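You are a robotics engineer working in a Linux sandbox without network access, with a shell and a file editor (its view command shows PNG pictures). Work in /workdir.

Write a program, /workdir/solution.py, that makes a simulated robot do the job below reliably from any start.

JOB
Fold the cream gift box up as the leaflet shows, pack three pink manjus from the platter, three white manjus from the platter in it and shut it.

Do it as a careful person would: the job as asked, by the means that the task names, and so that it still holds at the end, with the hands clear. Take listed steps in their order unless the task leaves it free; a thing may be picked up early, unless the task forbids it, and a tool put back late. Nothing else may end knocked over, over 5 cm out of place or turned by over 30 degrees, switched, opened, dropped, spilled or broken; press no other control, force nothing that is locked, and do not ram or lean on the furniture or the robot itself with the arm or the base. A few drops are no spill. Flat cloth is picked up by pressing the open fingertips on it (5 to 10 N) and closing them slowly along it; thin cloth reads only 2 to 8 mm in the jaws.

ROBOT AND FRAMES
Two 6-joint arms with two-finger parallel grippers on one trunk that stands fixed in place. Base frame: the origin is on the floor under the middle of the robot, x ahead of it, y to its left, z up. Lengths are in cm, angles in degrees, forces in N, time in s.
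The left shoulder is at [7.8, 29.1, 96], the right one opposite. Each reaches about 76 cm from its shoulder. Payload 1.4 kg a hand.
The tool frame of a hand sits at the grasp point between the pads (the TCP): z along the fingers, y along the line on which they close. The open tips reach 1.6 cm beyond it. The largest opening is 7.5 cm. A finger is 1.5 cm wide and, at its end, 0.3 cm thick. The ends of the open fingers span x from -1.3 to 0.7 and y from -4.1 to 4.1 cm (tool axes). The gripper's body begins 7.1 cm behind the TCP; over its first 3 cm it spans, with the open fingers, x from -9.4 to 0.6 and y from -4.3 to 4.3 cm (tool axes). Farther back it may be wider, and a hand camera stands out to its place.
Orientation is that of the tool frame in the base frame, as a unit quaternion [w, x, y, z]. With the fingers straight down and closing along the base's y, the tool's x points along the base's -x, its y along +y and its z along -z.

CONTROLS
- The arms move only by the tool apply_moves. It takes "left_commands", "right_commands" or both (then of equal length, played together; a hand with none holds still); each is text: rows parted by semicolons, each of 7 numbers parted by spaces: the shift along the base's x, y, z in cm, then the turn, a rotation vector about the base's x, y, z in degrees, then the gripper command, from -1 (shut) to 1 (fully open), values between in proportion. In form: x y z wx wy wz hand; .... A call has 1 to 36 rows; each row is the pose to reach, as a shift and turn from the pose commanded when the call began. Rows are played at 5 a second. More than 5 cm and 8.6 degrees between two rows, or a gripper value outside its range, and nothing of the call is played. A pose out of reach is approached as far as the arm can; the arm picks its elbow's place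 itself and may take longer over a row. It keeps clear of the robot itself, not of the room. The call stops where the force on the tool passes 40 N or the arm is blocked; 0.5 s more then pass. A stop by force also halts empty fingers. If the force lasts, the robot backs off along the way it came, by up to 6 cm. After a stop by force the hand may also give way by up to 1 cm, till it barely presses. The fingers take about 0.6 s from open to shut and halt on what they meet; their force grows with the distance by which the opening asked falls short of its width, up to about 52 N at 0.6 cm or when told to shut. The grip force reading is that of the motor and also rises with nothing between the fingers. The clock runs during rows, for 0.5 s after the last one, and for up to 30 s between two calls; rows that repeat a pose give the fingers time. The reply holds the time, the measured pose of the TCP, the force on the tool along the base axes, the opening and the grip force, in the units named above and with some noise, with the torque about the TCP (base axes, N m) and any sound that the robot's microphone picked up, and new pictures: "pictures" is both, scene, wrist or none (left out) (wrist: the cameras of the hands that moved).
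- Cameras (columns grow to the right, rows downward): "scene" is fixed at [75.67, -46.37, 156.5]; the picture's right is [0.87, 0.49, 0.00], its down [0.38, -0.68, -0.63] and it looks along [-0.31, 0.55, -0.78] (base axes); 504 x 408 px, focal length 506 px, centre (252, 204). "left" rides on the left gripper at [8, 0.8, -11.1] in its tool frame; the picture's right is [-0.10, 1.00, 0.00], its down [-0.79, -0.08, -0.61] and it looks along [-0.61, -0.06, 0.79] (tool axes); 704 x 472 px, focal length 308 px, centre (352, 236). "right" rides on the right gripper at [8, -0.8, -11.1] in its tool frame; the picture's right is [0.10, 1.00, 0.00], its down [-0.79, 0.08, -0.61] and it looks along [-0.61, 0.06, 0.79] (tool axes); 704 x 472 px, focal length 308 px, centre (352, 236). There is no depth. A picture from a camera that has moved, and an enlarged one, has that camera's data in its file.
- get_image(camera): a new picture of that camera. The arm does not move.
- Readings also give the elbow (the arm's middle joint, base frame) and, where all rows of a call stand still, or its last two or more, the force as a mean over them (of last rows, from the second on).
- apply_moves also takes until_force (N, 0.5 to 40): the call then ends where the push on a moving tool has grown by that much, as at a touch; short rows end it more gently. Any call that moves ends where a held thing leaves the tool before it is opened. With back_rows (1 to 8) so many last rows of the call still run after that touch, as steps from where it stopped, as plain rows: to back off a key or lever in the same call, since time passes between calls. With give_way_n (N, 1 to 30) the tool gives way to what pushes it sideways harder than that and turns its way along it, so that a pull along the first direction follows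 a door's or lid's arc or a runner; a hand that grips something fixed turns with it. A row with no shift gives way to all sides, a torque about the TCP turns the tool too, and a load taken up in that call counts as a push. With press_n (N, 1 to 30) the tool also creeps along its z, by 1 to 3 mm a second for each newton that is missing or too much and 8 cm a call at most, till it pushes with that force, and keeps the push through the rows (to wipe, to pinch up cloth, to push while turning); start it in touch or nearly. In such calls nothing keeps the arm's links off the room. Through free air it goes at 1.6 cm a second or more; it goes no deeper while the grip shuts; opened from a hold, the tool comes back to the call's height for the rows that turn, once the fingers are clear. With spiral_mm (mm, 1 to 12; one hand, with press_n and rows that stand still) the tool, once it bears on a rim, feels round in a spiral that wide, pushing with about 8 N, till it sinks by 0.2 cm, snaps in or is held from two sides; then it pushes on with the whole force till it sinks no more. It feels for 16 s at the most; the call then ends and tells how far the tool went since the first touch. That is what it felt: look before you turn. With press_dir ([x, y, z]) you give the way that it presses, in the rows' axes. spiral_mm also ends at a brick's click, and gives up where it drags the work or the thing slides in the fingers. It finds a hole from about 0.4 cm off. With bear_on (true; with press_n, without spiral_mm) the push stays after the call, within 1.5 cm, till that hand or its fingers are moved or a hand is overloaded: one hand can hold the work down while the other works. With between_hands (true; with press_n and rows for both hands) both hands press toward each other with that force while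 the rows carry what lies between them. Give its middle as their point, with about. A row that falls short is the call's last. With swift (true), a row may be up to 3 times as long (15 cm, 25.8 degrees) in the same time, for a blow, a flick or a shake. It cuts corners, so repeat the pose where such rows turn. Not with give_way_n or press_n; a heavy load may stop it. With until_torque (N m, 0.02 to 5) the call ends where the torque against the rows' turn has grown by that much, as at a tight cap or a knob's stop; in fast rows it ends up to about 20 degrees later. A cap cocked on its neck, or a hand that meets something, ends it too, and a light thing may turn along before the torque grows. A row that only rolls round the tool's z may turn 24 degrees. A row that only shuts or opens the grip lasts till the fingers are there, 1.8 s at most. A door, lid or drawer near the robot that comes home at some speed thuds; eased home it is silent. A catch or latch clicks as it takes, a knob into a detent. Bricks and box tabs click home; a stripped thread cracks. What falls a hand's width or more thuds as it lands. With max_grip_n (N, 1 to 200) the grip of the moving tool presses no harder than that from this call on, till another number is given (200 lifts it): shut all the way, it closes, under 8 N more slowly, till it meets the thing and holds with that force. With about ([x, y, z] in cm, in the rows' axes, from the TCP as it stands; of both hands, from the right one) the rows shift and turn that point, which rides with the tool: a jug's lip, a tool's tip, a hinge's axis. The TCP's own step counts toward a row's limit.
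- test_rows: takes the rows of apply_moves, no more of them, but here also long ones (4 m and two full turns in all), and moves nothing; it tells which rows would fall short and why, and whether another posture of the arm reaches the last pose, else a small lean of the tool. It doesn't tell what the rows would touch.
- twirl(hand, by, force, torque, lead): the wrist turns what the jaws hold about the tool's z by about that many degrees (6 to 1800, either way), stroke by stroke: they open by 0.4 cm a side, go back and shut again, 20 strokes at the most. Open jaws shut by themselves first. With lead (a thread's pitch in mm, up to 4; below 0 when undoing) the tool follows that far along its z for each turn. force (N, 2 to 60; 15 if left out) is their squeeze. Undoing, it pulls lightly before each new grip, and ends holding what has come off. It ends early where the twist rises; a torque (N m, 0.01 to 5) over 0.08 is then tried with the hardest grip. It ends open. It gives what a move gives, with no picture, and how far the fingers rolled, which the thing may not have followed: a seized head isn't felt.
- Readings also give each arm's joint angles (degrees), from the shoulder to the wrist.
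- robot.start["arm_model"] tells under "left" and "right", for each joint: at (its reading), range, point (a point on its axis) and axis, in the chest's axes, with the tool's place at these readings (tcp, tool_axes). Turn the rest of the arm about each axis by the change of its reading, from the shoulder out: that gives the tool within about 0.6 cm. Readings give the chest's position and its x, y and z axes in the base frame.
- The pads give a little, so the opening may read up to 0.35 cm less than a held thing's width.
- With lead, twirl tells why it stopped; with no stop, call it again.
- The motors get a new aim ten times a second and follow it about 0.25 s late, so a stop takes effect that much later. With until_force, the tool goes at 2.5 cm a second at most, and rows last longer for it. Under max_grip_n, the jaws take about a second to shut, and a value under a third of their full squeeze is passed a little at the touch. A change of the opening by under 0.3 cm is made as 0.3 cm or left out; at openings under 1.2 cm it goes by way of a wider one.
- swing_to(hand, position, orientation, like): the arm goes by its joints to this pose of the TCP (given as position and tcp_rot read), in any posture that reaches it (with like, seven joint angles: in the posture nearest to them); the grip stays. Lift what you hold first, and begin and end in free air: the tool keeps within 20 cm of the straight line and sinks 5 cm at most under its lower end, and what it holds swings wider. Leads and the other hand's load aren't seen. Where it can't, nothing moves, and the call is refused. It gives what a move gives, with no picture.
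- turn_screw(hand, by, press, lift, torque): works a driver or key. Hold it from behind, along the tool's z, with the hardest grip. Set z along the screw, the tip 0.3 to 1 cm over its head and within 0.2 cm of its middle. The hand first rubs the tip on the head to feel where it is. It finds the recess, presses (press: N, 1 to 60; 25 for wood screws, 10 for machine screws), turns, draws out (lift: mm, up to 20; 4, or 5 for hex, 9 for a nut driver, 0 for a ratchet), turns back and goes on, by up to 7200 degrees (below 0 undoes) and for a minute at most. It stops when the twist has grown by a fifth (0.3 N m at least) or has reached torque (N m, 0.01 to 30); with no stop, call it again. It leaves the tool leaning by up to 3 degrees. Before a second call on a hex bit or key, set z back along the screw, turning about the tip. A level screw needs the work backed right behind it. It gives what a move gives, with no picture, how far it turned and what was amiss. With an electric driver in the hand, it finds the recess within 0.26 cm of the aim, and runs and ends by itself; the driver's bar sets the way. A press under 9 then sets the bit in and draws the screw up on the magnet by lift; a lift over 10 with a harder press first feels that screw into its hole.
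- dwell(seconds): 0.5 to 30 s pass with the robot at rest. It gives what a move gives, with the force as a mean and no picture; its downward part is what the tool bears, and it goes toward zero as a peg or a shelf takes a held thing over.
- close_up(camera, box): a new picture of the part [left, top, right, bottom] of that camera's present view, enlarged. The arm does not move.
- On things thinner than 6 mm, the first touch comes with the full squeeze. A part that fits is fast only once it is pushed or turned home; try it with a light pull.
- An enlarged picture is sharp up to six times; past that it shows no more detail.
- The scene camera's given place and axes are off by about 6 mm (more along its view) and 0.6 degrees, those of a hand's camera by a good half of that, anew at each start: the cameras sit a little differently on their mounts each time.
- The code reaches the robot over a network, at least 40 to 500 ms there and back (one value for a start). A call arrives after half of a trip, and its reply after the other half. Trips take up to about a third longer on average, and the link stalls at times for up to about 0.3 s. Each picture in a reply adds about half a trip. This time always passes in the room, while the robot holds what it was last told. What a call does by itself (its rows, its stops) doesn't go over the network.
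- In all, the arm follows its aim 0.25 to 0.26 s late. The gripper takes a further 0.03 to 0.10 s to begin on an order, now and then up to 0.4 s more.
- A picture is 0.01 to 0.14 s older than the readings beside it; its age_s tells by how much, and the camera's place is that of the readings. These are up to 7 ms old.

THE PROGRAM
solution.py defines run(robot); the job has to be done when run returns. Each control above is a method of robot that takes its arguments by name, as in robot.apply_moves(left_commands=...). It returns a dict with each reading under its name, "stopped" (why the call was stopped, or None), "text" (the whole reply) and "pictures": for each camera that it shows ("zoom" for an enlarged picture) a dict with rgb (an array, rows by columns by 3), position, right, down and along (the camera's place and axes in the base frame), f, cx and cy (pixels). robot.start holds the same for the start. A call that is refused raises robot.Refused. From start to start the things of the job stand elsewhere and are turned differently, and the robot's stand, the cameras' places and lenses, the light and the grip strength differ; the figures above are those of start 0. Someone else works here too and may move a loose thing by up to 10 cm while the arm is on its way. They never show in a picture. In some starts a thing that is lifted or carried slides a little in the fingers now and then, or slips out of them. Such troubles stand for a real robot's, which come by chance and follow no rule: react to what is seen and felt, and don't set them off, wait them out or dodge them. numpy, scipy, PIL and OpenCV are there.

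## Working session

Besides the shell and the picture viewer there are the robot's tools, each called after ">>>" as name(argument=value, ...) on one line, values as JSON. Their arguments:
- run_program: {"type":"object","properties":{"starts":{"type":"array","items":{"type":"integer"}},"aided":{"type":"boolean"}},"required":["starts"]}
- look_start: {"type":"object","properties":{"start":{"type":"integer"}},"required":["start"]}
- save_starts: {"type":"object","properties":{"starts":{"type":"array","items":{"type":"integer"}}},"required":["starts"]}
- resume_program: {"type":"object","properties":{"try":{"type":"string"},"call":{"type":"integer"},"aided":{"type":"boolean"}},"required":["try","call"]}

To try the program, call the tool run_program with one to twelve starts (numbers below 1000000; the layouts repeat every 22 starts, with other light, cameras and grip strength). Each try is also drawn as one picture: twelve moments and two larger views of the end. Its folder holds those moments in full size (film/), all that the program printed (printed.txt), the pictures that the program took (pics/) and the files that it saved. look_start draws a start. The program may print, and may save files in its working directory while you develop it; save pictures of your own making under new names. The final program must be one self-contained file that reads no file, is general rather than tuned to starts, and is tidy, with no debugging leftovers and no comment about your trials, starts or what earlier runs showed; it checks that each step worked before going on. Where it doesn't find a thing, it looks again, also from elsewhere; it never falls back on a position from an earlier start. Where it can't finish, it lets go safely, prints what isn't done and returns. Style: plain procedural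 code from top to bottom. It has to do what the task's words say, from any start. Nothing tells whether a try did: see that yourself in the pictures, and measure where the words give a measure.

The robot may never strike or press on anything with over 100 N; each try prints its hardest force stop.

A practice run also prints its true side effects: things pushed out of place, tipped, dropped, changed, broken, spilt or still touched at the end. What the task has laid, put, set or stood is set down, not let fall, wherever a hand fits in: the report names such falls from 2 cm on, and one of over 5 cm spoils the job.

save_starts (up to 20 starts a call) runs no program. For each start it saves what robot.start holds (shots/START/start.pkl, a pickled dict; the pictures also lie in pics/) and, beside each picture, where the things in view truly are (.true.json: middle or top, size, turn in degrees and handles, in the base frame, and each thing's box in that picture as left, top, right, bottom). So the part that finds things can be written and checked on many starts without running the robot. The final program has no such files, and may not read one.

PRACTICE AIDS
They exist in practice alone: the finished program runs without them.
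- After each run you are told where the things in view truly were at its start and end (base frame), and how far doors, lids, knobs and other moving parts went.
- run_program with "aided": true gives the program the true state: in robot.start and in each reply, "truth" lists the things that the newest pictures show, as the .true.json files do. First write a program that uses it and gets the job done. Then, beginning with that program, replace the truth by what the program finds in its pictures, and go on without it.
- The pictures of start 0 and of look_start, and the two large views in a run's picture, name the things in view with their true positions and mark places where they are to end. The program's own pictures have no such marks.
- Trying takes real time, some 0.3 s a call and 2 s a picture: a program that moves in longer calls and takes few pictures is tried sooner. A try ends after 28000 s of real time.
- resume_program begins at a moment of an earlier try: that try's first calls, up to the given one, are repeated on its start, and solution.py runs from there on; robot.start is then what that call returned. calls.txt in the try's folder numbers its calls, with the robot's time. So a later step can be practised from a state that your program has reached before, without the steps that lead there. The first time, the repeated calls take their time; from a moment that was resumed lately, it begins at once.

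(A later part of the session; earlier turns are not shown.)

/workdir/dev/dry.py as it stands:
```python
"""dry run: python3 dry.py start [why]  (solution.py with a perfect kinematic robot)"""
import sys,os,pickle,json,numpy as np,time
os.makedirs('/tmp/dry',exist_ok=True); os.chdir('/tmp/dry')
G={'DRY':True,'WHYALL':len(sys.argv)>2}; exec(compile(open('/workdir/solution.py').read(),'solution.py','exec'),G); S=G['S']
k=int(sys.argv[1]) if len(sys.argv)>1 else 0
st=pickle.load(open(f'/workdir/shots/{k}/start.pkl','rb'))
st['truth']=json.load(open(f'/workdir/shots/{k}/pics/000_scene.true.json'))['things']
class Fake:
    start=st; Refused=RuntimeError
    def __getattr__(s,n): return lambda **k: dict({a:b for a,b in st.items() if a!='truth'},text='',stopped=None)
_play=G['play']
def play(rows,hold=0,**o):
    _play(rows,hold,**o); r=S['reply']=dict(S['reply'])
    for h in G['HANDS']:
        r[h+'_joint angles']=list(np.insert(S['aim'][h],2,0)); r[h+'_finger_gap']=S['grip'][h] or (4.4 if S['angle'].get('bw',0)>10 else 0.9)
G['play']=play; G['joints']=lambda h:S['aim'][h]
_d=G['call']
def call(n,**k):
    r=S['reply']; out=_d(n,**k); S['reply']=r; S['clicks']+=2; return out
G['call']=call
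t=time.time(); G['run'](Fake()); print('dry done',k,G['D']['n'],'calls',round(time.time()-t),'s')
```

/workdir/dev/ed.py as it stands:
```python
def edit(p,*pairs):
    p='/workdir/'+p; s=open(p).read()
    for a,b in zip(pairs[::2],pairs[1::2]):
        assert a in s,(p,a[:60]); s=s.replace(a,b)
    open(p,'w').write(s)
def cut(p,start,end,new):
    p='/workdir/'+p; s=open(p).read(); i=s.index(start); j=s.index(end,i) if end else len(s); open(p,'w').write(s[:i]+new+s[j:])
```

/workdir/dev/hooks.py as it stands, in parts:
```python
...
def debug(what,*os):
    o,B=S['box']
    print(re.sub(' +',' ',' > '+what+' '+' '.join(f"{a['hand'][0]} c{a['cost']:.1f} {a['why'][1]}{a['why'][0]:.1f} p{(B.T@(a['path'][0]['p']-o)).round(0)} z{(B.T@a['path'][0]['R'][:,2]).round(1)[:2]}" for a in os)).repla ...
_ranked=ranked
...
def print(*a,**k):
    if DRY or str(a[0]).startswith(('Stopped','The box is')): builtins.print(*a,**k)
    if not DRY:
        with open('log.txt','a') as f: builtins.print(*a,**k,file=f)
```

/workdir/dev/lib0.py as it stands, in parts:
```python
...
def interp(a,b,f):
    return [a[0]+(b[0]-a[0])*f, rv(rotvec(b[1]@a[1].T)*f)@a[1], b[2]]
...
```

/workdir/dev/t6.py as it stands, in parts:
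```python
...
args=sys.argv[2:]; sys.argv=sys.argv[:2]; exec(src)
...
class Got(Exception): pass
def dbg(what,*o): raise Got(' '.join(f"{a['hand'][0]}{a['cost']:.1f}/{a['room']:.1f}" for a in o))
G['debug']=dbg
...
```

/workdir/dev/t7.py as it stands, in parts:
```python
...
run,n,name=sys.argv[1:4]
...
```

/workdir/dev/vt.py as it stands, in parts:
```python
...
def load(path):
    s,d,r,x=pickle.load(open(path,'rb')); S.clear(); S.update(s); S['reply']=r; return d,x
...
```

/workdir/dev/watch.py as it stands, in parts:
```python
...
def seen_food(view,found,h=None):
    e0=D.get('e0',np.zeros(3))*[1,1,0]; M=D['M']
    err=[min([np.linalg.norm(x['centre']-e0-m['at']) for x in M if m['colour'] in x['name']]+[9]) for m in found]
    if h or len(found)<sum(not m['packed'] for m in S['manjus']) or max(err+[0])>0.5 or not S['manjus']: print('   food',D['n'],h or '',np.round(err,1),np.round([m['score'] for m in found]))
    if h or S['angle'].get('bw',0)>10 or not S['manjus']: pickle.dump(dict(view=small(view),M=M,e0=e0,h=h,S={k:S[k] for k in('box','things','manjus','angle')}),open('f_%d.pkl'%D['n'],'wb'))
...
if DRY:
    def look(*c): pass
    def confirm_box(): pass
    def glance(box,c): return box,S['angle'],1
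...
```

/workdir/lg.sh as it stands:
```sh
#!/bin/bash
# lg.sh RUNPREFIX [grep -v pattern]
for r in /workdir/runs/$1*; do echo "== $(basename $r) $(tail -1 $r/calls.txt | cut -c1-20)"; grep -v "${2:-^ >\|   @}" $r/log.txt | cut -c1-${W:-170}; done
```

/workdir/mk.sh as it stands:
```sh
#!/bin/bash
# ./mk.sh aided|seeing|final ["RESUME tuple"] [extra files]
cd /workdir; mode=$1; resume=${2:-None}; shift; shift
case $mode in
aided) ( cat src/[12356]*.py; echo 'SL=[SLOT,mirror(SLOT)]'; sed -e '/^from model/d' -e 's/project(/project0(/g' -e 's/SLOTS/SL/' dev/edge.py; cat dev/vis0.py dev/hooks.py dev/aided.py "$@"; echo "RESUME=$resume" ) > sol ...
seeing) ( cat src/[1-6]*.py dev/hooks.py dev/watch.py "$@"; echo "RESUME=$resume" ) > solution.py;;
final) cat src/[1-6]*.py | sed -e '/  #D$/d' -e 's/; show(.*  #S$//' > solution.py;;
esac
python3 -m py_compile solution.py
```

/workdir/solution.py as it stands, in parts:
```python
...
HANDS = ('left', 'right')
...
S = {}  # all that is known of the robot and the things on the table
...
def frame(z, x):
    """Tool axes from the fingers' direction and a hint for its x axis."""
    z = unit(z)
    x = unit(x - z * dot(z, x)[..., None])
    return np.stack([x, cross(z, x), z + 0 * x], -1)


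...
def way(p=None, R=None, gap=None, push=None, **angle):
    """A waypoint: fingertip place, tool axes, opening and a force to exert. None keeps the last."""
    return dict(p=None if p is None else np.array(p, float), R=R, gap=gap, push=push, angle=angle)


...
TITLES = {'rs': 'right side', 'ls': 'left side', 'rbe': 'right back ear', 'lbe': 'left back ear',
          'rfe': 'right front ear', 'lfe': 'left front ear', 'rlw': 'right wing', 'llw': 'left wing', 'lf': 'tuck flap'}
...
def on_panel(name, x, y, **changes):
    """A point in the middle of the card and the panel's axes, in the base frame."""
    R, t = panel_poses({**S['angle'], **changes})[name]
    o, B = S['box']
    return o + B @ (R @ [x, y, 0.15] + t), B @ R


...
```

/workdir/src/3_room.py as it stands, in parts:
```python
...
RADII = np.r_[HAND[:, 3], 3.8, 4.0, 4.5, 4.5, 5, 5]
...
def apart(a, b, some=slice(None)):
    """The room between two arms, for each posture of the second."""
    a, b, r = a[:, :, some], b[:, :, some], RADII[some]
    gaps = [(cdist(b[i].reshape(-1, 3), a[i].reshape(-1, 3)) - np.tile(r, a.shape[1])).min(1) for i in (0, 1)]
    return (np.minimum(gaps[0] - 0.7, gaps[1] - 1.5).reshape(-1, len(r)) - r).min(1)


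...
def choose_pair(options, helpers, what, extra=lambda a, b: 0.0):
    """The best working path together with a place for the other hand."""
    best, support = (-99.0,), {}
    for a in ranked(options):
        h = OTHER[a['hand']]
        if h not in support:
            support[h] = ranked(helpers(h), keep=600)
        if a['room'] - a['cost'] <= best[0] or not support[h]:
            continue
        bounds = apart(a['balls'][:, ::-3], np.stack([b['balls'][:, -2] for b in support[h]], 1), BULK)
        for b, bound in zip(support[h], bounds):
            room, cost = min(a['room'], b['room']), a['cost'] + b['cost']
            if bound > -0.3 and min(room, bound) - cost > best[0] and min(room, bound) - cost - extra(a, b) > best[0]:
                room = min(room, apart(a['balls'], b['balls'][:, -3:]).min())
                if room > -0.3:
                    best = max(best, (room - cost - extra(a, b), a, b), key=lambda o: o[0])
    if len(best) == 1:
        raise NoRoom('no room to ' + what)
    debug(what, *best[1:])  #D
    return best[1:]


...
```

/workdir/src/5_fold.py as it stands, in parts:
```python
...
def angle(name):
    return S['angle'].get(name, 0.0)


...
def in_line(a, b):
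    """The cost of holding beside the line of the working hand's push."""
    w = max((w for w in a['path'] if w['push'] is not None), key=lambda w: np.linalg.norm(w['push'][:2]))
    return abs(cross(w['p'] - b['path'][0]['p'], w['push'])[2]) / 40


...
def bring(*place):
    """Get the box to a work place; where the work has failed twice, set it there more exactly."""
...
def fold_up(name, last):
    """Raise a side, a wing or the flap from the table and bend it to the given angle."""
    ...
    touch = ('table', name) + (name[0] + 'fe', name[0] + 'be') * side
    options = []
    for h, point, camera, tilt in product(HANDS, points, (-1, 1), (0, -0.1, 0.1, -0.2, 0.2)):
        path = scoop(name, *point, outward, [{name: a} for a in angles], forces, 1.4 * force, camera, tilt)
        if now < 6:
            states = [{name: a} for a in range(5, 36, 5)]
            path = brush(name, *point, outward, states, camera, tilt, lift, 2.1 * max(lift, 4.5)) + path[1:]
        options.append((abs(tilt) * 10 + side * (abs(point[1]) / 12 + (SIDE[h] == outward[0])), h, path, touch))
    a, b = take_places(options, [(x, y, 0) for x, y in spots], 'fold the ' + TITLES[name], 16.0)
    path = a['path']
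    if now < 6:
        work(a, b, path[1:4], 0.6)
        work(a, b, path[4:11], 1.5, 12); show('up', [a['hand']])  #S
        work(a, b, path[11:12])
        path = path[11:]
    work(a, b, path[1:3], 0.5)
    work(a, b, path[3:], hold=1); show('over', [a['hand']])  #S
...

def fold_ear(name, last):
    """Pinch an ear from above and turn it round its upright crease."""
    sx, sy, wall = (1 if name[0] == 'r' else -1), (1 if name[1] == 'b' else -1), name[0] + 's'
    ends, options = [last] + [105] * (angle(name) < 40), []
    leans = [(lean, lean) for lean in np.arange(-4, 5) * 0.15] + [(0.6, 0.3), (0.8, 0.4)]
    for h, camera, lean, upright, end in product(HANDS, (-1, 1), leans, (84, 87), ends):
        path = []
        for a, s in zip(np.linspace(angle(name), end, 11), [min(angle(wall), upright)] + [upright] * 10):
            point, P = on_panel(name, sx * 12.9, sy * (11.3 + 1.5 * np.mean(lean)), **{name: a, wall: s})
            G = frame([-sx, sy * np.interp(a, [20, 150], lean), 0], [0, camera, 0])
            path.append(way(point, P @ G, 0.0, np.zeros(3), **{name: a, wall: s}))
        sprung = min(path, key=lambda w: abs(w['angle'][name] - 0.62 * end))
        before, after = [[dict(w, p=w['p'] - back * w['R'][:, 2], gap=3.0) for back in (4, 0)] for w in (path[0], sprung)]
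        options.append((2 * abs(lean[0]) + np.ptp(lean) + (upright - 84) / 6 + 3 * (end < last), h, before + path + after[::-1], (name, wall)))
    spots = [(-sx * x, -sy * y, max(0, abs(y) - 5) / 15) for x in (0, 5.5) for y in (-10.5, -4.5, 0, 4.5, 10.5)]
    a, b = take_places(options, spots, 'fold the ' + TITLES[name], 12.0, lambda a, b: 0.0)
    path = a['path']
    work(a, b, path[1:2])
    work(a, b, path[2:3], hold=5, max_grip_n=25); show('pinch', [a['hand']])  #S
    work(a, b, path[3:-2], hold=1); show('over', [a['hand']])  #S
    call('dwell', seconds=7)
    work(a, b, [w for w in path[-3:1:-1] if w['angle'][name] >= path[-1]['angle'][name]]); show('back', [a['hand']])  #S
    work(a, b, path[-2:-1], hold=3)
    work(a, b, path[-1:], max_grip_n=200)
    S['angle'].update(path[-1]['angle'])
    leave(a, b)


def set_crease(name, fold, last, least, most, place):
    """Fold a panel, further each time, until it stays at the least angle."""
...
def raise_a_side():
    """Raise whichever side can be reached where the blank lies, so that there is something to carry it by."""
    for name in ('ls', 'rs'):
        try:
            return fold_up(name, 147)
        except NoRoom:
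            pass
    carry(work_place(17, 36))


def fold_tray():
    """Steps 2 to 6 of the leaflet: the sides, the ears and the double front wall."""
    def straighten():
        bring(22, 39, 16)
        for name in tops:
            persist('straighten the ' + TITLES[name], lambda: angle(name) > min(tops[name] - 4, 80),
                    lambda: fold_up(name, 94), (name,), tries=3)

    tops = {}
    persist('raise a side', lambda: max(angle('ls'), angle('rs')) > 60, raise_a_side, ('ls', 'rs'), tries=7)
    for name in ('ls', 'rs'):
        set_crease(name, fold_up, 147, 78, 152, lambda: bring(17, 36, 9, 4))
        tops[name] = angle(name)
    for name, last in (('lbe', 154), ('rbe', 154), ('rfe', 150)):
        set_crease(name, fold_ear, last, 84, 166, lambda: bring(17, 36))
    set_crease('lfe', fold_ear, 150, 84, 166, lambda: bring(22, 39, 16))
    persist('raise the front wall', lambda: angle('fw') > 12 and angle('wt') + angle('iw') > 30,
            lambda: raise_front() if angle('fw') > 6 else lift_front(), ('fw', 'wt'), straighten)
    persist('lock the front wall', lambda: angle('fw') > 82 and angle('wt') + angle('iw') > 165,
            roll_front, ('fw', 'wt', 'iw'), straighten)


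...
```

```bash
cd /workdir; W=170 ./lg.sh 074_start6 '   @\|food' | sed -n '8,32p' | grep -v 'move the box\|moved'; W=170 ./lg.sh 074_start20 '   @\|food' | sed -n '4,14p'; grep -h 'fold the right side\|fold the left side' runs/074_start{1,2,4,7,16,20}/log.txt | cut -c1-130;  grep -h '] up ' runs/074*/log.txt | cut -c1-100
```

```text
 = [71] look u10.5 v36.1 -45 q0.92 e[-0.1 -0.1] -0
 > fold the right side r c0.5 manjus2.6 p[13. -6. 3.] z[-0.1 0. ] l c0.5 lbe1.7 p[-6. 2. 0.] z[0.1 -0.2]
Trying to fold the right side: the right hand is held up
 = [87] look u9.9 v35.4 -50 q0.94 e[-0.1 -0. ] -1 rs-0
 = [96] look u10.6 v36.0 -45 q0.93 e[-0.1 0. ] -1
 > fold the right side r c0.8 manjus2.5 p[13. -6. 3.] z[-0.1 0. ] l c0.6 lbe1.7 p[-6. 3. 0.] z[0.1 -0.2]
Trying to fold the right side: the right hand is held up
 = [112] look u10.0 v35.3 -51 q0.94 e[-0.1 -0. ] -1 rs-0
 = [121] look u10.5 v36.0 -45 q0.92 e[-0.1 -0.1] -1
 > fold the right side r c0.6 manjus2.7 p[13. -6. 3.] z[-0.1 -0. ] l c1.1 ls0.2 p[-3. -3. 0.] z[0.3 -0.2]
[129] up R [9.9 -6.2 1.7] e[-1.3 -0.2 -1.4] F[8. 0. -2.] g6.5 rs=16 ls=126 box[-0.9  0.5]-1
[132] over R [3.1 -6.1 0.4] e[-2.3 -0.1 -1.9] F[-0. -3. 1.] g3.7 rs=2 box[-0.9  0.5]-1
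 = [138] look u8.9 v36.9 -45 q0.91 e[-0.1 -0. ] -1 rs2
 = [147] look u10.5 v36.3 -45 q0.92 e[-0.1 -0. ] -0
 > fold the right side r c0.6 manjus2.6 p[13. -6. 3.] z[-0.1 -0. ] l c0.9 lbe1.7 p[-6. 2. 0.] z[0.1 -0.2]
[155] up R [9. -7.9 2.4] e[-2.1 -1.9 -0.7] F[9. -0. -2.] g6.6 rs=24 ls=82 box[-0.5 -1.5]-9
Trying to fold the right side: the right hand is held up
 > fold the left side l c0.5 robot1.2 p[-13. 6. 3.] z[0.1 -0. ] r c1.9 rs2.2 p[6. 2. 0.] z[-0.2 0.6]
Trying to raise a side: the left hand is held up
 = [61] look u4.0 v44.5 -34 q0.91 e[-0. 0.] -0 rs-0 ls-0
 > fold the left side l c1.0 robot1.4 p[-13. 6. 3.] z[0.1 -0. ] r c2.0 rs2.3 p[6. 2. 0.] z[-0.2 0.6]
Trying to raise a side: the left hand is held up
 = [77] look u3.7 v44.7 -35 q0.91 e[-0. 0.] -0 rs-0 ls1
 > fold the left side l c0.7 robot1.3 p[-13. 6. 3.] z[0.1 -0. ] r c1.4 robot4.9 p[6. 0. 0.] z[-0. 0.6]
[85] up L [-10. 6.6 3.1] e[1.2 0.7 -0. ] F[-8. -0. 1.] g6.6 ls=36 box[1.6 0.7]-2
[88] over L [-5.1 6.1 2.3] e[0.2 0.1 -0.1] F[-5. -1. 8.] g3.8 ls=136 lbe=-4 box[1.6 0.7]-3
 = [94] look u4.1 v44.9 -38 q0.86 e[0. 0.] -0 rs-0 ls81
 > move the box l c0.0 lbe1.5 p[-11. 3. 7.] z[0. 0.]
 > fold the left side l c0.0 robot2.0 p[-13. 0. 3.] z[0.1 -0. ] r c0.6 base6.8 p[6. 0. 0.] z[-0.1 0.4]
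 > fold the right side r c1.3 manjus2.7 p[13. -4. 3.] z[-0.1 0.1] l c0.7 robot0.7 p[-3. -2. 0.] z[0.4 0.1]
 > fold the left side l c0.0 robot6.5 p[-13. 0. 3.] z[0.1 -0. ] r c0.9 rs4.9 p[6. 0. 0.] z[-0.2 0.3]
 > fold the right side r c0.5 rs7.0 p[13. -6. 3.] z[-0.1 0. ] l c0.6 ls0.4 p[-6. -5. 0.] z[0.3 0.1]
 > fold the left side l c0.3 robot2.0 p[-13. 4. 3.] z[0.1 0. ] r c0.6 robot4.7 p[6. 2. 0.] z[-0.1 0.4]
 > fold the left side l c0.4 robot1.9 p[-13. 4. 3.] z[0.1 0. ] r c1.0 rs5.5 p[3. 3. 0.] z[-0.3 0.3]
 > fold the right side r c0.5 manjus2.8 p[13. -6. 3.] z[-0.1 -0. ] l c0.6 ls0.3 p[-6. -5. 0.] z[0.3 0.1]
 > fold the left side l c0.5 robot1.0 p[-13. 6. 3.] z[0.1 0. ] r c0.6 robot4.9 p[6. 5. 0.] z[-0.1 0.4]
 > fold the right side r c0.5 manjus2.6 p[13. -6. 3.] z[-0.1 -0. ] l c0.6 ls0.2 p[-6. -2. 0.] z[0.2 0.1]
 > fold the left side l c0.0 ls7.0 p[-13. 0. 3.] z[0.1 0. ] r c0.6 base6.8 p[6. 0. 0.] z[-0.1 0.4]
 > fold the right side r c0.5 rs7.0 p[13. -6. 3.] z[-0.1 0. ] l c0.9 ls1.0 p[-6. -5. 0.] z[0.5 -0.1]
 > fold the left side l c0.5 robot1.2 p[-13. 6. 3.] z[0.1 -0. ] r c1.9 rs2.2 p[6. 2. 0.] z[-0.2 0.6]
 > fold the left side l c1.0 robot1.4 p[-13. 6. 3.] z[0.1 -0. ] r c2.0 rs2.3 p[6. 2. 0.] z[-0.2 0.6]
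 > fold the left side l c0.7 robot1.3 p[-13. 6. 3.] z[0.1 -0. ] r c1.4 robot4.9 p[6. 0. 0.] z[-0. 0.6]
 > fold the right side l c1.5 manjus2.5 p[13. 6. 3.] z[-0.1 -0. ] r c1.6 ls1.5 p[-6. 5. 0.] z[0. 0.6]
[53] up L [-10.7 0.1 3.1] e[0.4 0.1 -0. ] F[-9. 0. 1.] g6.6 ls=34 box[ 1. -0.]-0
[79] up R [11.3 -6.2 2.2] e[0.1 -0.2 -1. ] F[11. 2. -2.] g6.6 ls=82 rs=20 box[ 0.9 -0.1]-0
[56] up L [-10.6 -0.1 3.1] e[0.5 -0.1 -0. ] F[-9. -1. 2.] g6.6 ls=35 box[ 0.5 -0.3]-1
[82] up R [11.3 -4.3 1.8] e[0.1 -0.3 -1.4] F[11. 0. -3.] g6.7 ls=83 rs=18 box[ 0.5 -0.4]0
[53] up L [-10.9 -0.1 2.8] e[0.2 -0.1 -0.3] F[-10. -0. -0.] g6.6 ls=29 box[0.6 0.5]-0
[79] up R [11.1 -6.2 2.2] e[-0. -0.2 -1. ] F[13. 1. -2.] g6.6 ls=82 rs=22 box[0.6 0.2]-1
[53] up L [-10.7 0.1 2.8] e[0.4 0.1 -0.3] F[-10. 1. -1.] g6.6 ls=30 box[0.7 0.6]-0
[79] up R [11.1 -6.1 2.1] e[-0.1 -0.1 -1.1] F[11. 2. -2.] g6.6 ls=82 rs=19 box[0.6 0.6]-0
[85] up L [-10. 6.6 3.1] e[1.2 0.7 -0. ] F[-8. -0. 1.] g6.6 ls=36 box[1.6 0.7]-2
[112] up L [10.8 6.2 2.8] e[-0.3 0.2 -0.3] F[11. 1. 0.] g6.6 ls=81 rs=33 box[1.  0.7]-0
[69] up L [-10.3 4.4 3.4] e[0.8 0.4 0.3] F[-9. -0. 2.] g6.6 ls=42 box[0.1 0.5]1
[95] up R [11.1 -6.1 2.2] e[-0. -0.1 -0.9] F[12. 1. -0.] g6.6 rs=21 ls=81 box[0.1 0.4]0
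[53] up L [-10.7 5.7 3. ] e[0.4 -0.3 -0.1] F[-10. -0. -1.] g6.6 ls=32 box[ 0.8 -0.3]-1
[129] up R [9.9 -6.2 1.7] e[-1.3 -0.2 -1.4] F[8. 0. -2.] g6.5 rs=16 ls=126 box[-0.9  0.5]-1
[155] up R [9. -7.9 2.4] e[-2.1 -1.9 -0.7] F[9. -0. -2.] g6.6 rs=24 ls=82 box[-0.5 -1.5]-9
[53] up L [-10.7 6.1 3.1] e[0.4 0.1 -0.1] F[-11. -0. 0.] g6.6 ls=33 box[1.1 0.9]0
[79] up R [11. -6.1 2. ] e[-0.1 -0.1 -1.2] F[11. 2. -2.] g6.6 rs=19 ls=75 box[1.  0.9]0
```

```bash
cd /workdir; cat > /tmp/e.py <<'E'
from ed import *
cut('src/5_fold.py','def fold_ear(name, last):',"    spots = [(-sx * x, -sy * y",'''def fold_ear(name, last):
    """Pinch an ear from above, so far out that the fingers clear the side, and turn it round its upright crease."""
    sx, sy, wall = (1 if name[0] == 'r' else -1), (1 if name[1] == 'b' else -1), name[0] + 's'
    ends, options = [last, 105] if angle(name) < 40 else [last], []
    leans = [(lean, lean) for lean in np.arange(-4, 5) * 0.15] + [(0.6, 0.3), (0.8, 0.4)]
    for h, camera, lean, upright, end in product(HANDS, (-1, 1), leans, (84, 87), ends):
        slant = np.arctan(lean[1]) + 0.74 * (camera == sy)
        out, path = np.clip(10.6 + 2.3 * np.tan(slant), 11, 12.6), []
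        for a, s in zip(np.linspace(angle(name), end, 11), [min(angle(wall), upright)] + [upright] * 10):
            point, P = on_panel(name, sx * 12.9, sy * out, **{name: a, wall: s})
            G = frame([-sx, sy * np.interp(a, [20, 150], lean), 0], [0, camera, 0])
            path.append(way(point, P @ G, 0.0, np.zeros(3), **{name: a, wall: s}))
        sprung = min(path, key=lambda w: abs(w['angle'][name] - 0.62 * end))
        before, after = [[dict(w, p=w['p'] - back * w['R'][:, 2], gap=3.0) for back in (4, 0)] for w in (path[0], sprung)]
        cost = 2 * abs(lean[0]) + np.ptp(lean) + (upright - 84) / 6 + (3 if end < last else 9 * max(0, slant - 0.55))
        options.append((cost, h, before + path + after[::-1], (name, wall)))
''')
edit('src/5_fold.py',"b['path'][0]['p'], w['push'])[2]) / 40","b['path'][0]['p'], w['push'])[2]) / 22",
"'fold the ' + TITLES[name], 16.0)","'fold the ' + TITLES[name], 19.0 + 3 * (S['attempt'] > 0))",
"    for name in ('ls', 'rs'):\n        try:\n            return fold_up(name, 147)\n        except NoRoom:\n            pass\n",
"    for name in ('rs', 'ls') if S['attempt'] % 2 else ('ls', 'rs'):\n        with suppress(NoRoom):\n            return fold_up(name, 147)\n",
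"bring(17, 36, 9, 4)","bring(17, 36, 9, 3)")
edit('src/3_room.py',"                    best = max(best, (room - cost - extra(a, b), a, b), key=lambda o: o[0])\n",
"                    best = max(best, (room - cost - extra(a, b), a, b), key=lambda o: o[0])\n")
edit('dev/hooks.py',"for a in os)).replace('[ ','['))","for a in os)).replace('[ ','['),'ap%.1f'%apart(os[0]['balls'],os[1]['balls'][:,-3:]).min() if len(os)>1 and what!='pack' else '')")
edit('dev/watch.py',"    def look(*c): pass\n","    def look(*c): S['angle']={k:np.float64(v+S['dice'].normal()) for k,v in S['angle'].items()}\n")
edit('dev/watch.py',"max(err+[0])>0.5","max(err+[0])>0.8")
E
cd dev; cat t7.py; PYTHONPATH=. python3 - <<'E'
from ed import *
edit('dev/hooks.py',"for a in os)).replace('[ ','['))","for a in os)).replace('[ ','['))")
E
cp ../solution.py /tmp/sol074.py; PYTHONPATH=. python3 /tmp/e.py; cd ..; ./mk.sh seeing; ls runs/074_start0/state*; grep -h '13[12] left' runs/074_start0/log.txt; grep '^13[012]\|^ *13[012]' runs/074_start0/calls.txt | cut -c1-100
```

```text
"""t7.py run state ear : replan an ear from a saved state and print the path in the box frame"""
import sys
from vt import *
run,n,name=sys.argv[1:4]
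load(f'/workdir/runs/{run}/state_{n}.pkl')
class Got(Exception): pass
def dbg(what,*o): raise Got(o)
G['debug']=dbg
try: fold_ear(name,150)
except Got as g:
    a,b=g.args[0]; o,B=S['box']; print(a['hand'],a['cost'],{k:round(v) for k,v in S['angle'].items()})
    for w in a['path']:
        print(((w['p']-o)@B).round(1),'cam',(w['R'][:,0]@B).round(2),'z',(w['R'][:,2]@B).round(2),{k:round(v) for k,v in w['angle'].items()},w['gap'])
runs/074_start0/state_106.pkl
runs/074_start0/state_123.pkl
runs/074_start0/state_141.pkl
runs/074_start0/state_46.pkl
runs/074_start0/state_63.pkl
runs/074_start0/state_72.pkl
runs/074_start0/state_89.pkl
   # 131 left hand out of reach, approached as far as the arm can: row 22 (row 22: the arm would meet the other arm; short by 0.2 cm and 3.0 degrees)
   # 132 left hand out of reach, approached as far as the arm can: row 1 (row 1: the arm would meet the other arm; short by 0.3 cm and 5.0 degrees)
130 374.7 s apply_moves
131 379.9 s apply_moves
132 380.9 s apply_moves
```

```bash
cd /workdir/dev; cat > /tmp/t.py <<'E'
import sys
from vt import *
load('/workdir/runs/074_start0/state_123.pkl')
class Got(Exception): pass
def dbg(what,*o): raise Got(o)
G['debug']=dbg
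try: fold_ear('rfe',150)
except Got as g:
    a,b=g.args[0]; o,B=S['box']; print(a['hand'],a['cost'],b['cost'],((b['path'][0]['p']-o)@B).round(1),(b['path'][0]['R'][:,2]@B).round(2),(b['path'][0]['R'][:,0]@B).round(2))
    for i,w in enumerate(a['path']):
        out=[]
        for k in (0,1):
            A=a['balls'][k,i]; Bb=b['balls'][k,-2]; d=cdist(A,Bb)-RADII[:,None]-RADII; ij=np.unravel_index(d.argmin(),d.shape); out+=[round(d.min(),1),tuple(map(int,ij))]
        print(((w['p']-o)@B).round(1),'cam',(w['R'][:,0]@B).round(2),round(w['angle']['rfe']),out)
E
PYTHONPATH=. python3 /tmp/t.py;  export OMP_NUM_THREADS=1; (OPS="rfe lbe rbe" python3 t6.py 0 17,36 16,37 15,35 &  OPS="rfe lbe rbe" python3 t6.py 7 14.7,36.9 18,37 17.5,35; wait)
```

```text
14.7,36.9  rfe:r3.0/1.5 l0.0/1.5; lbe:l0.0/1.5 r0.8/1.5; rbe:l3.3/1.5 r0.8/1.5;
18,37  rfe:r3.0/1.5 l0.0/1.5; lbe:l0.0/1.5 r0.8/1.5; rbe:NONE;
17.5,35  rfe:r3.0/1.5 l0.0/1.5; lbe:l0.0/1.5 r0.8/1.5; rbe:l1.7/1.5 r0.8/1.5;
17,36  rfe:r3.0/1.5 l0.0/1.5; lbe:l0.0/1.5 r0.8/1.5; rbe:l1.7/1.5 r0.8/1.5;
16,37  rfe:r3.0/1.5 l0.0/1.5; lbe:l0.0/1.5 r0.8/1.5; rbe:l3.8/1.5 r0.8/1.5;
15,35  rfe:r3.0/1.5 l0.0/1.5; lbe:l0.0/1.5 r0.8/1.5; rbe:l1.7/1.5 r0.6/1.4;Traceback (most recent call last):
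  File "/tmp/t.py", line 2, in <module>
    from vt import *
  File "/workdir/dev/vt.py", line 2, in <module>
    import sys,os,pickle,json,glob,time,numpy as np,cv2
ModuleNotFoundError: No module named 'cv2'
```

```bash
cd /workdir; cat > /tmp/e.py <<'E'
from ed import *
edit('src/5_fold.py',"leans, (84, 87), ends)","leans, (84, 87, 90), ends)",
'''            point, P = on_panel(name, sx * 12.9, sy * out, **{name: a, wall: s})
            G = frame([-sx, sy * np.interp(a, [20, 150], lean), 0], [0, camera, 0])
            path.append(way(point, P @ G, 0.0, np.zeros(3), **{name: a, wall: s}))
''','''            point = on_panel(name, sx * 12.9, sy * out, **{name: a, wall: s})[0]
            G = frame([-sx, sy * np.interp(a, [20, 150], lean), 0], [0, camera, 0])
            path.append(way(point, on_panel(name, 0, 0, **{name: a, wall: upright})[1] @ G, 0.0, np.zeros(3), **{name: a, wall: s}))
''',"(upright - 84) / 6 +","(upright - 84) / 8 +",
"set_crease(name, fold_ear, last, 84, 166, lambda: bring(17, 36))","set_crease(name, fold_ear, last, 84, 166, lambda: bring(16.5, 35.5))")
edit('dev/t6.py',"ops0=[","ops0=[('rf2',dict(base,rfe=60),lambda:G['fold_ear']('rfe',150)),('rf3',dict(base,rfe=80),lambda:G['fold_ear']('rfe',156)),('rb2',dict(base,rbe=80),lambda:G['fold_ear']('rbe',160)),('lb2',dict(base,lbe=80),lambda:G['fold_ear']('lbe',160)),",
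"""for a in o))""","""for a in o)+' ap%.1f'%G['apart'](o[0]['balls'],o[1]['balls'][:,-3:]).min())""")
E
cd dev; PYTHONPATH=. python3 /tmp/e.py; cd ..; ./mk.sh seeing; cd dev; export OMP_NUM_THREADS=1; (OPS="rfe rf2 rf3 rbe rb2" python3 t6.py 0 17,36 16,37 15,35 &  OPS="rfe rf2 rf3 rbe rb2 lb2" python3 t6.py 7 14.7,36.9 18,37 17.5,35; wait); cp /tmp/t.py tt.py; cp ../solution.py /tmp/new.py; cp /tmp/sol074.py ../solution.py; sed -i 's/\[105\] \* (angle(name) < 40)/[105] * int(angle(name) < 40)/' ../solution.py; python3 tt.py; cp /tmp/new.py ../solution.py
```

```text
17,36  rf2:l0.7/1.5 r1.2/0.1 ap0.5; rf3:r0.3/1.5 l0.1/1.5 ap2.2; rb2:l0.7/1.5 r0.9/1.5 ap1.4; rfe:r3.0/1.5 l0.0/1.5 ap3.0; rbe:l1.7/1.5 r0.8/1.5 ap1.5;
16,37  rf2:l0.7/1.5 r1.0/-0.1 ap0.5; rf3:r0.3/1.5 l0.1/1.5 ap2.4; rb2:l0.7/1.5 r0.9/1.5 ap1.4; rfe:r3.0/1.5 l0.0/1.5 ap3.1; rbe:l3.7/1.5 r0.8/1.5 ap2.0;
15,35  rf2:r0.4/1.5 l0.4/1.5 ap2.1; rf3:r0.0/1.5 l0.4/1.5 ap2.9; rb2:l0.7/1.5 r0.6/0.6 ap0.4; rfe:r3.0/1.5 l0.0/1.5 ap3.0; rbe:l1.7/1.5 r0.6/1.4 ap1.0;
14.7,36.9  rf2:l1.7/1.5 r1.2/0.1 ap1.1; rf3:r0.3/1.5 l0.1/1.5 ap2.4; rb2:l0.7/1.5 r0.9/1.1 ap1.3; lb2:l0.0/1.5 r0.6/1.5 ap2.2; rfe:r3.0/1.5 l0.0/1.5 ap3.2; rbe:l3.3/1.5 r0.8/1.5 ap1.6;
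18,37  rf2:l0.7/1.5 r1.0/-0.1 ap0.6; rf3:r0.3/1.5 l0.1/1.5 ap2.2; rb2:l0.7/1.5 r0.9/1.5 ap1.3; lb2:l0.0/1.5 r0.6/1.5 ap2.3; rfe:r3.0/1.5 l0.0/1.5 ap3.0; rbe:l4.0/1.5 r0.8/1.5 ap3.1;
17.5,35  rf2:l0.7/1.5 r1.2/0.1 ap0.6; rf3:r0.0/1.5 l0.4/1.5 ap2.9; rb2:l0.7/1.5 r0.9/1.4 ap1.4; lb2:l0.0/1.5 r0.6/1.5 ap2.2; rfe:r3.0/1.5 l0.0/1.5 ap2.9; rbe:l1.7/1.5 r0.8/1.5 ap1.5;
right 3.0 0.36666666666666664 [ 0.  10.5  0.3] [ 0.  0. -1.] [-0.85 -0.53  0.  ]
[ 10.9 -12.6   6.9] cam [-0. -1.  0.] 0 [np.float64(10.3), (60, 61), np.float64(9.1), (60, 61)]
[ 10.5 -12.6   2.9] cam [-0. -1.  0.] 0 [np.float64(10.5), (45, 51), np.float64(8.8), (60, 61)]
[ 10.5 -12.6   2.9] cam [-0. -1.  0.] 0 [np.float64(10.5), (45, 51), np.float64(8.8), (60, 61)]
[  9.5 -12.5   3. ] cam [-0.18 -0.98  0.02] 10 [np.float64(10.2), (45, 51), np.float64(8.7), (60, 61)]
[  8.6 -12.2   3.1] cam [-0.36 -0.93  0.04] 21 [np.float64(10.1), (54, 51), np.float64(8.5), (60, 61)]
[  7.7 -11.8   3.2] cam [-0.52 -0.85  0.05] 32 [np.float64(9.8), (54, 51), np.float64(8.3), (60, 61)]
[  6.9 -11.2   3.3] cam [-0.67 -0.74  0.07] 42 [np.float64(9.8), (54, 51), np.float64(8.1), (60, 61)]
[  6.3 -10.5   3.3] cam [-0.79 -0.61  0.08] 52 [np.float64(9.9), (54, 51), np.float64(8.0), (60, 61)]
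[ 5.8 -9.7  3.4] cam [-0.89 -0.45  0.09] 63 [np.float64(9.8), (60, 61), np.float64(7.8), (60, 61)]
[ 5.4 -8.8  3.4] cam [-0.95 -0.28  0.1 ] 74 [np.float64(9.6), (60, 61), np.float64(7.6), (60, 61)]
[ 5.2 -7.9  3.4] cam [-0.99 -0.1   0.1 ] 84 [np.float64(9.3), (52, 51), np.float64(7.4), (60, 61)]
[ 5.2 -6.9  3.4] cam [-0.99  0.08  0.1 ] 94 [np.float64(9.0), (52, 51), np.float64(7.3), (60, 61)]
[ 5.4 -6.   3.4] cam [-0.96  0.26  0.1 ] 105 [np.float64(8.1), (59, 59), np.float64(7.2), (60, 61)]
[ 5.8 -9.7  3.4] cam [-0.89 -0.45  0.09] 63 [np.float64(9.8), (60, 61), np.float64(7.8), (60, 61)]
[ 6.2 -9.7  7.4] cam [-0.89 -0.45  0.09] 63 [np.float64(9.3), (60, 61), np.float64(8.1), (60, 61)]
```

```bash
cd /workdir; cat > /tmp/e.py <<'E'
from ed import *
cut('src/5_fold.py',"    ends, options = [last, 105]","        sprung = min(","""    strokes, options = ([(0, last), (0, 105)] if angle(name) < 40 else [(0, last), (14, last)]), []
    leans = [(lean, lean) for lean in np.arange(-4, 5) * 0.15] + [(0.6, 0.3), (0.8, 0.4)]
    for h, camera, lean, upright, (ahead, end) in product(HANDS, (-1, 1), leans, (84, 87, 90), strokes):
        slant = np.arctan(lean[1]) + 0.74 * (camera == sy)
        out, path = np.clip(10.6 + 2.3 * np.tan(slant), 11, 12.6), []
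        for a, s in zip(np.linspace(angle(name), end, 11), [min(angle(wall), upright)] + [upright] * 10):
            point = on_panel(name, sx * 12.9, sy * out, **{name: a, wall: s})[0]
            P = on_panel(name, 0, 0, **{name: max(a, angle(name) + ahead), wall: upright})[1]
            R = P @ frame([-sx, sy * np.interp(a, [20, 150], lean), 0], [0, camera, 0])
            path.append(way(point, R, 0.0, np.zeros(3), **{name: a, wall: s}))
""")
edit('src/5_fold.py',"(upright - 84) / 8 +","(upright - 84) / 8 + ahead / 20 +")
edit('src/3_room.py',"gaps[1] - 1.5)","gaps[1] - 2.0)")
edit('dev/t6.py',"('rb2',dict(base,rbe=80)","('rb2',dict(base,rbe=58)","('rf2',dict(base,rfe=60)","('rf2',dict(base,rfe=56)")
E
cd dev; PYTHONPATH=. python3 /tmp/e.py; cd ..; ./mk.sh seeing; cd dev; export OMP_NUM_THREADS=1; (OPS="rf2 rb2" python3 t6.py 0 17,36 16,37 &  OPS="rf2 rb2" python3 t6.py 7 14.7,36.9 18,37; wait);  (python3 dry.py 6 > /tmp/d6.txt 2>&1 & python3 dry.py 21 > /tmp/d20.txt 2>&1; wait); cut -c1-150 /tmp/d6.txt | grep -v '> pack\|move the box'; grep -v '^ >' /tmp/d20.txt | cut -c1-150;  grep -o 'ap.*' /tmp/d20.txt | grep -o 'ap[-0-9].*' | tr '\n' ' '
```

```text
14.7,36.9  rf2:r1.0/1.5 l0.1/1.5 ap1.9; rb2:l0.7/1.5 r0.9/1.1 ap0.9;
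18,37  rf2:r1.0/1.5 l0.1/1.5 ap1.7; rb2:l0.7/1.5 r1.1/1.5 ap1.7;
17,36  rf2:r0.7/1.5 l0.4/1.5 ap2.5; rb2:l0.7/1.5 r1.1/1.3 ap1.8;
16,37  rf2:r1.0/1.5 l0.1/1.5 ap1.9; rb2:l0.7/1.5 r1.1/1.2 ap1.8;
front 16.254795649075774 true 13.500229628926562 back 71.46775327708481
views left 5
views right 5
 > fold the left side l c0.5 robot2.2 p[-13. 6. 3.] z[0.1 0. ] r c1.1 base6.0 p[6. 5. 0.] z[-0.4 0.3] ap2.5
 > fold the right side l c1.0 manjus1.3 p[13. -0. 3.] z[-0.1 0. ] r c1.6 robot0.7 p[-6. 0. 0.] z[0. 0.6] ap0.4
 > fold the left back ear l c0.0 bw2.6 p[-11. 11. 7.] z[0.1 -0. ] r c0.6 rfe3.0 p[5. -10. 0.] z[-0. 0.3] ap1.8
 > fold the right back ear l c1.7 rlw2.5 p[11. 13. 7.] z[-0.1 0. ] r c0.8 robot1.6 p[-6. -4. 0.] z[0.1 0.5] ap1.6
 > fold the right front ear r c3.0 fw2.6 p[11. -13. 7.] z[-0.1 0. ] l c0.4 rbe3.3 p[0. 11. 0.] z[0. 0.] ap5.5
 > fold the right front ear r c0.0 base2.8 p[8. -9. 7.] z[-0.1 0. ] l c0.8 lbe2.1 p[-5. 10. 0.] z[0. 0.] ap2.4
 > fold the left front ear l c1.0 robot0.4 p[-10. -10. 7.] z[0.1 -0.3] r c0.6 rfe0.6 p[5. -4. 0.] z[-0.3 0.3] ap0.9
 > lift the front r c1.0 rs1.6 p[8. -15. 3.] z[-0.1 0. ] l c0.9 fw0.7 p[-2. -6. 0.] z[0.1 -0.5] ap0.7
 > raise the front r c0.9 rfe2.4 p[0. -16. 5.] z[-0.1 0.2] l c1.0 rbe1.7 p[0. 2. 0.] z[0.1 -0.2] ap0.8
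 > fold the right side r c1.5 manjus1.9 p[10. -6. 7.] z[-0.1 0.1] l c0.4 ls1.6 p[-6. -2. 0.] z[0.2 0.1] ap2.7
 > roll the front r c0.0 rs1.6 p[-4. -16. 8.] z[0. 0.2] l c1.4 rbe1.7 p[-0. 5. 0.] z[0.2 -0.4] ap3.9
 > fold the tuck flap l c0.0 lf7.0 p[-3. 29. 3.] z[0. -0.1] r c1.6 rbe0.6 p[-0. 17. 0.] z[-0.1 0.6] ap-0.2
 > fold the right wing l c0.0 lf3.3 p[12. 19. 3.] z[-0.1 0. ] r c2.5 robot1.4 p[-4. 17. 0.] z[-0. 0.7] ap0.5
 > fold the left wing l c0.0 lf3.2 p[-12. 19. 3.] z[0.1 -0. ] r c1.4 rlw2.8 p[2. 17. 0.] z[-0.1 0.6] ap2.0
 > crease the back wall l c0.2 llw1.4 p[-10. -1. 7.] z[0. 0.2] 
 > shut the lid l c1.0 leaflet2.0 p[2. 28. 10.] z[0.6 -0.4] r c1.1 robot1.1 p[1. -10. 7.] z[-0.2 0.6] ap1.7
The box is folded, packed and shut.
dry done 6 351 calls 88 s
front 20.26451809520198 true 18.50890266233128 back 77.28201589732987
views left 5
views right 5
The box is folded, packed and shut.
dry done 21 340 calls 82 s
ap2.0 ap0.4 ap1.8 ap2.2 ap1.8 ap-0.1 ap1.7 ap0.8 ap0.6 ap3.7 ap-0.2 ap0.5 ap2.0 ap1.7 
```

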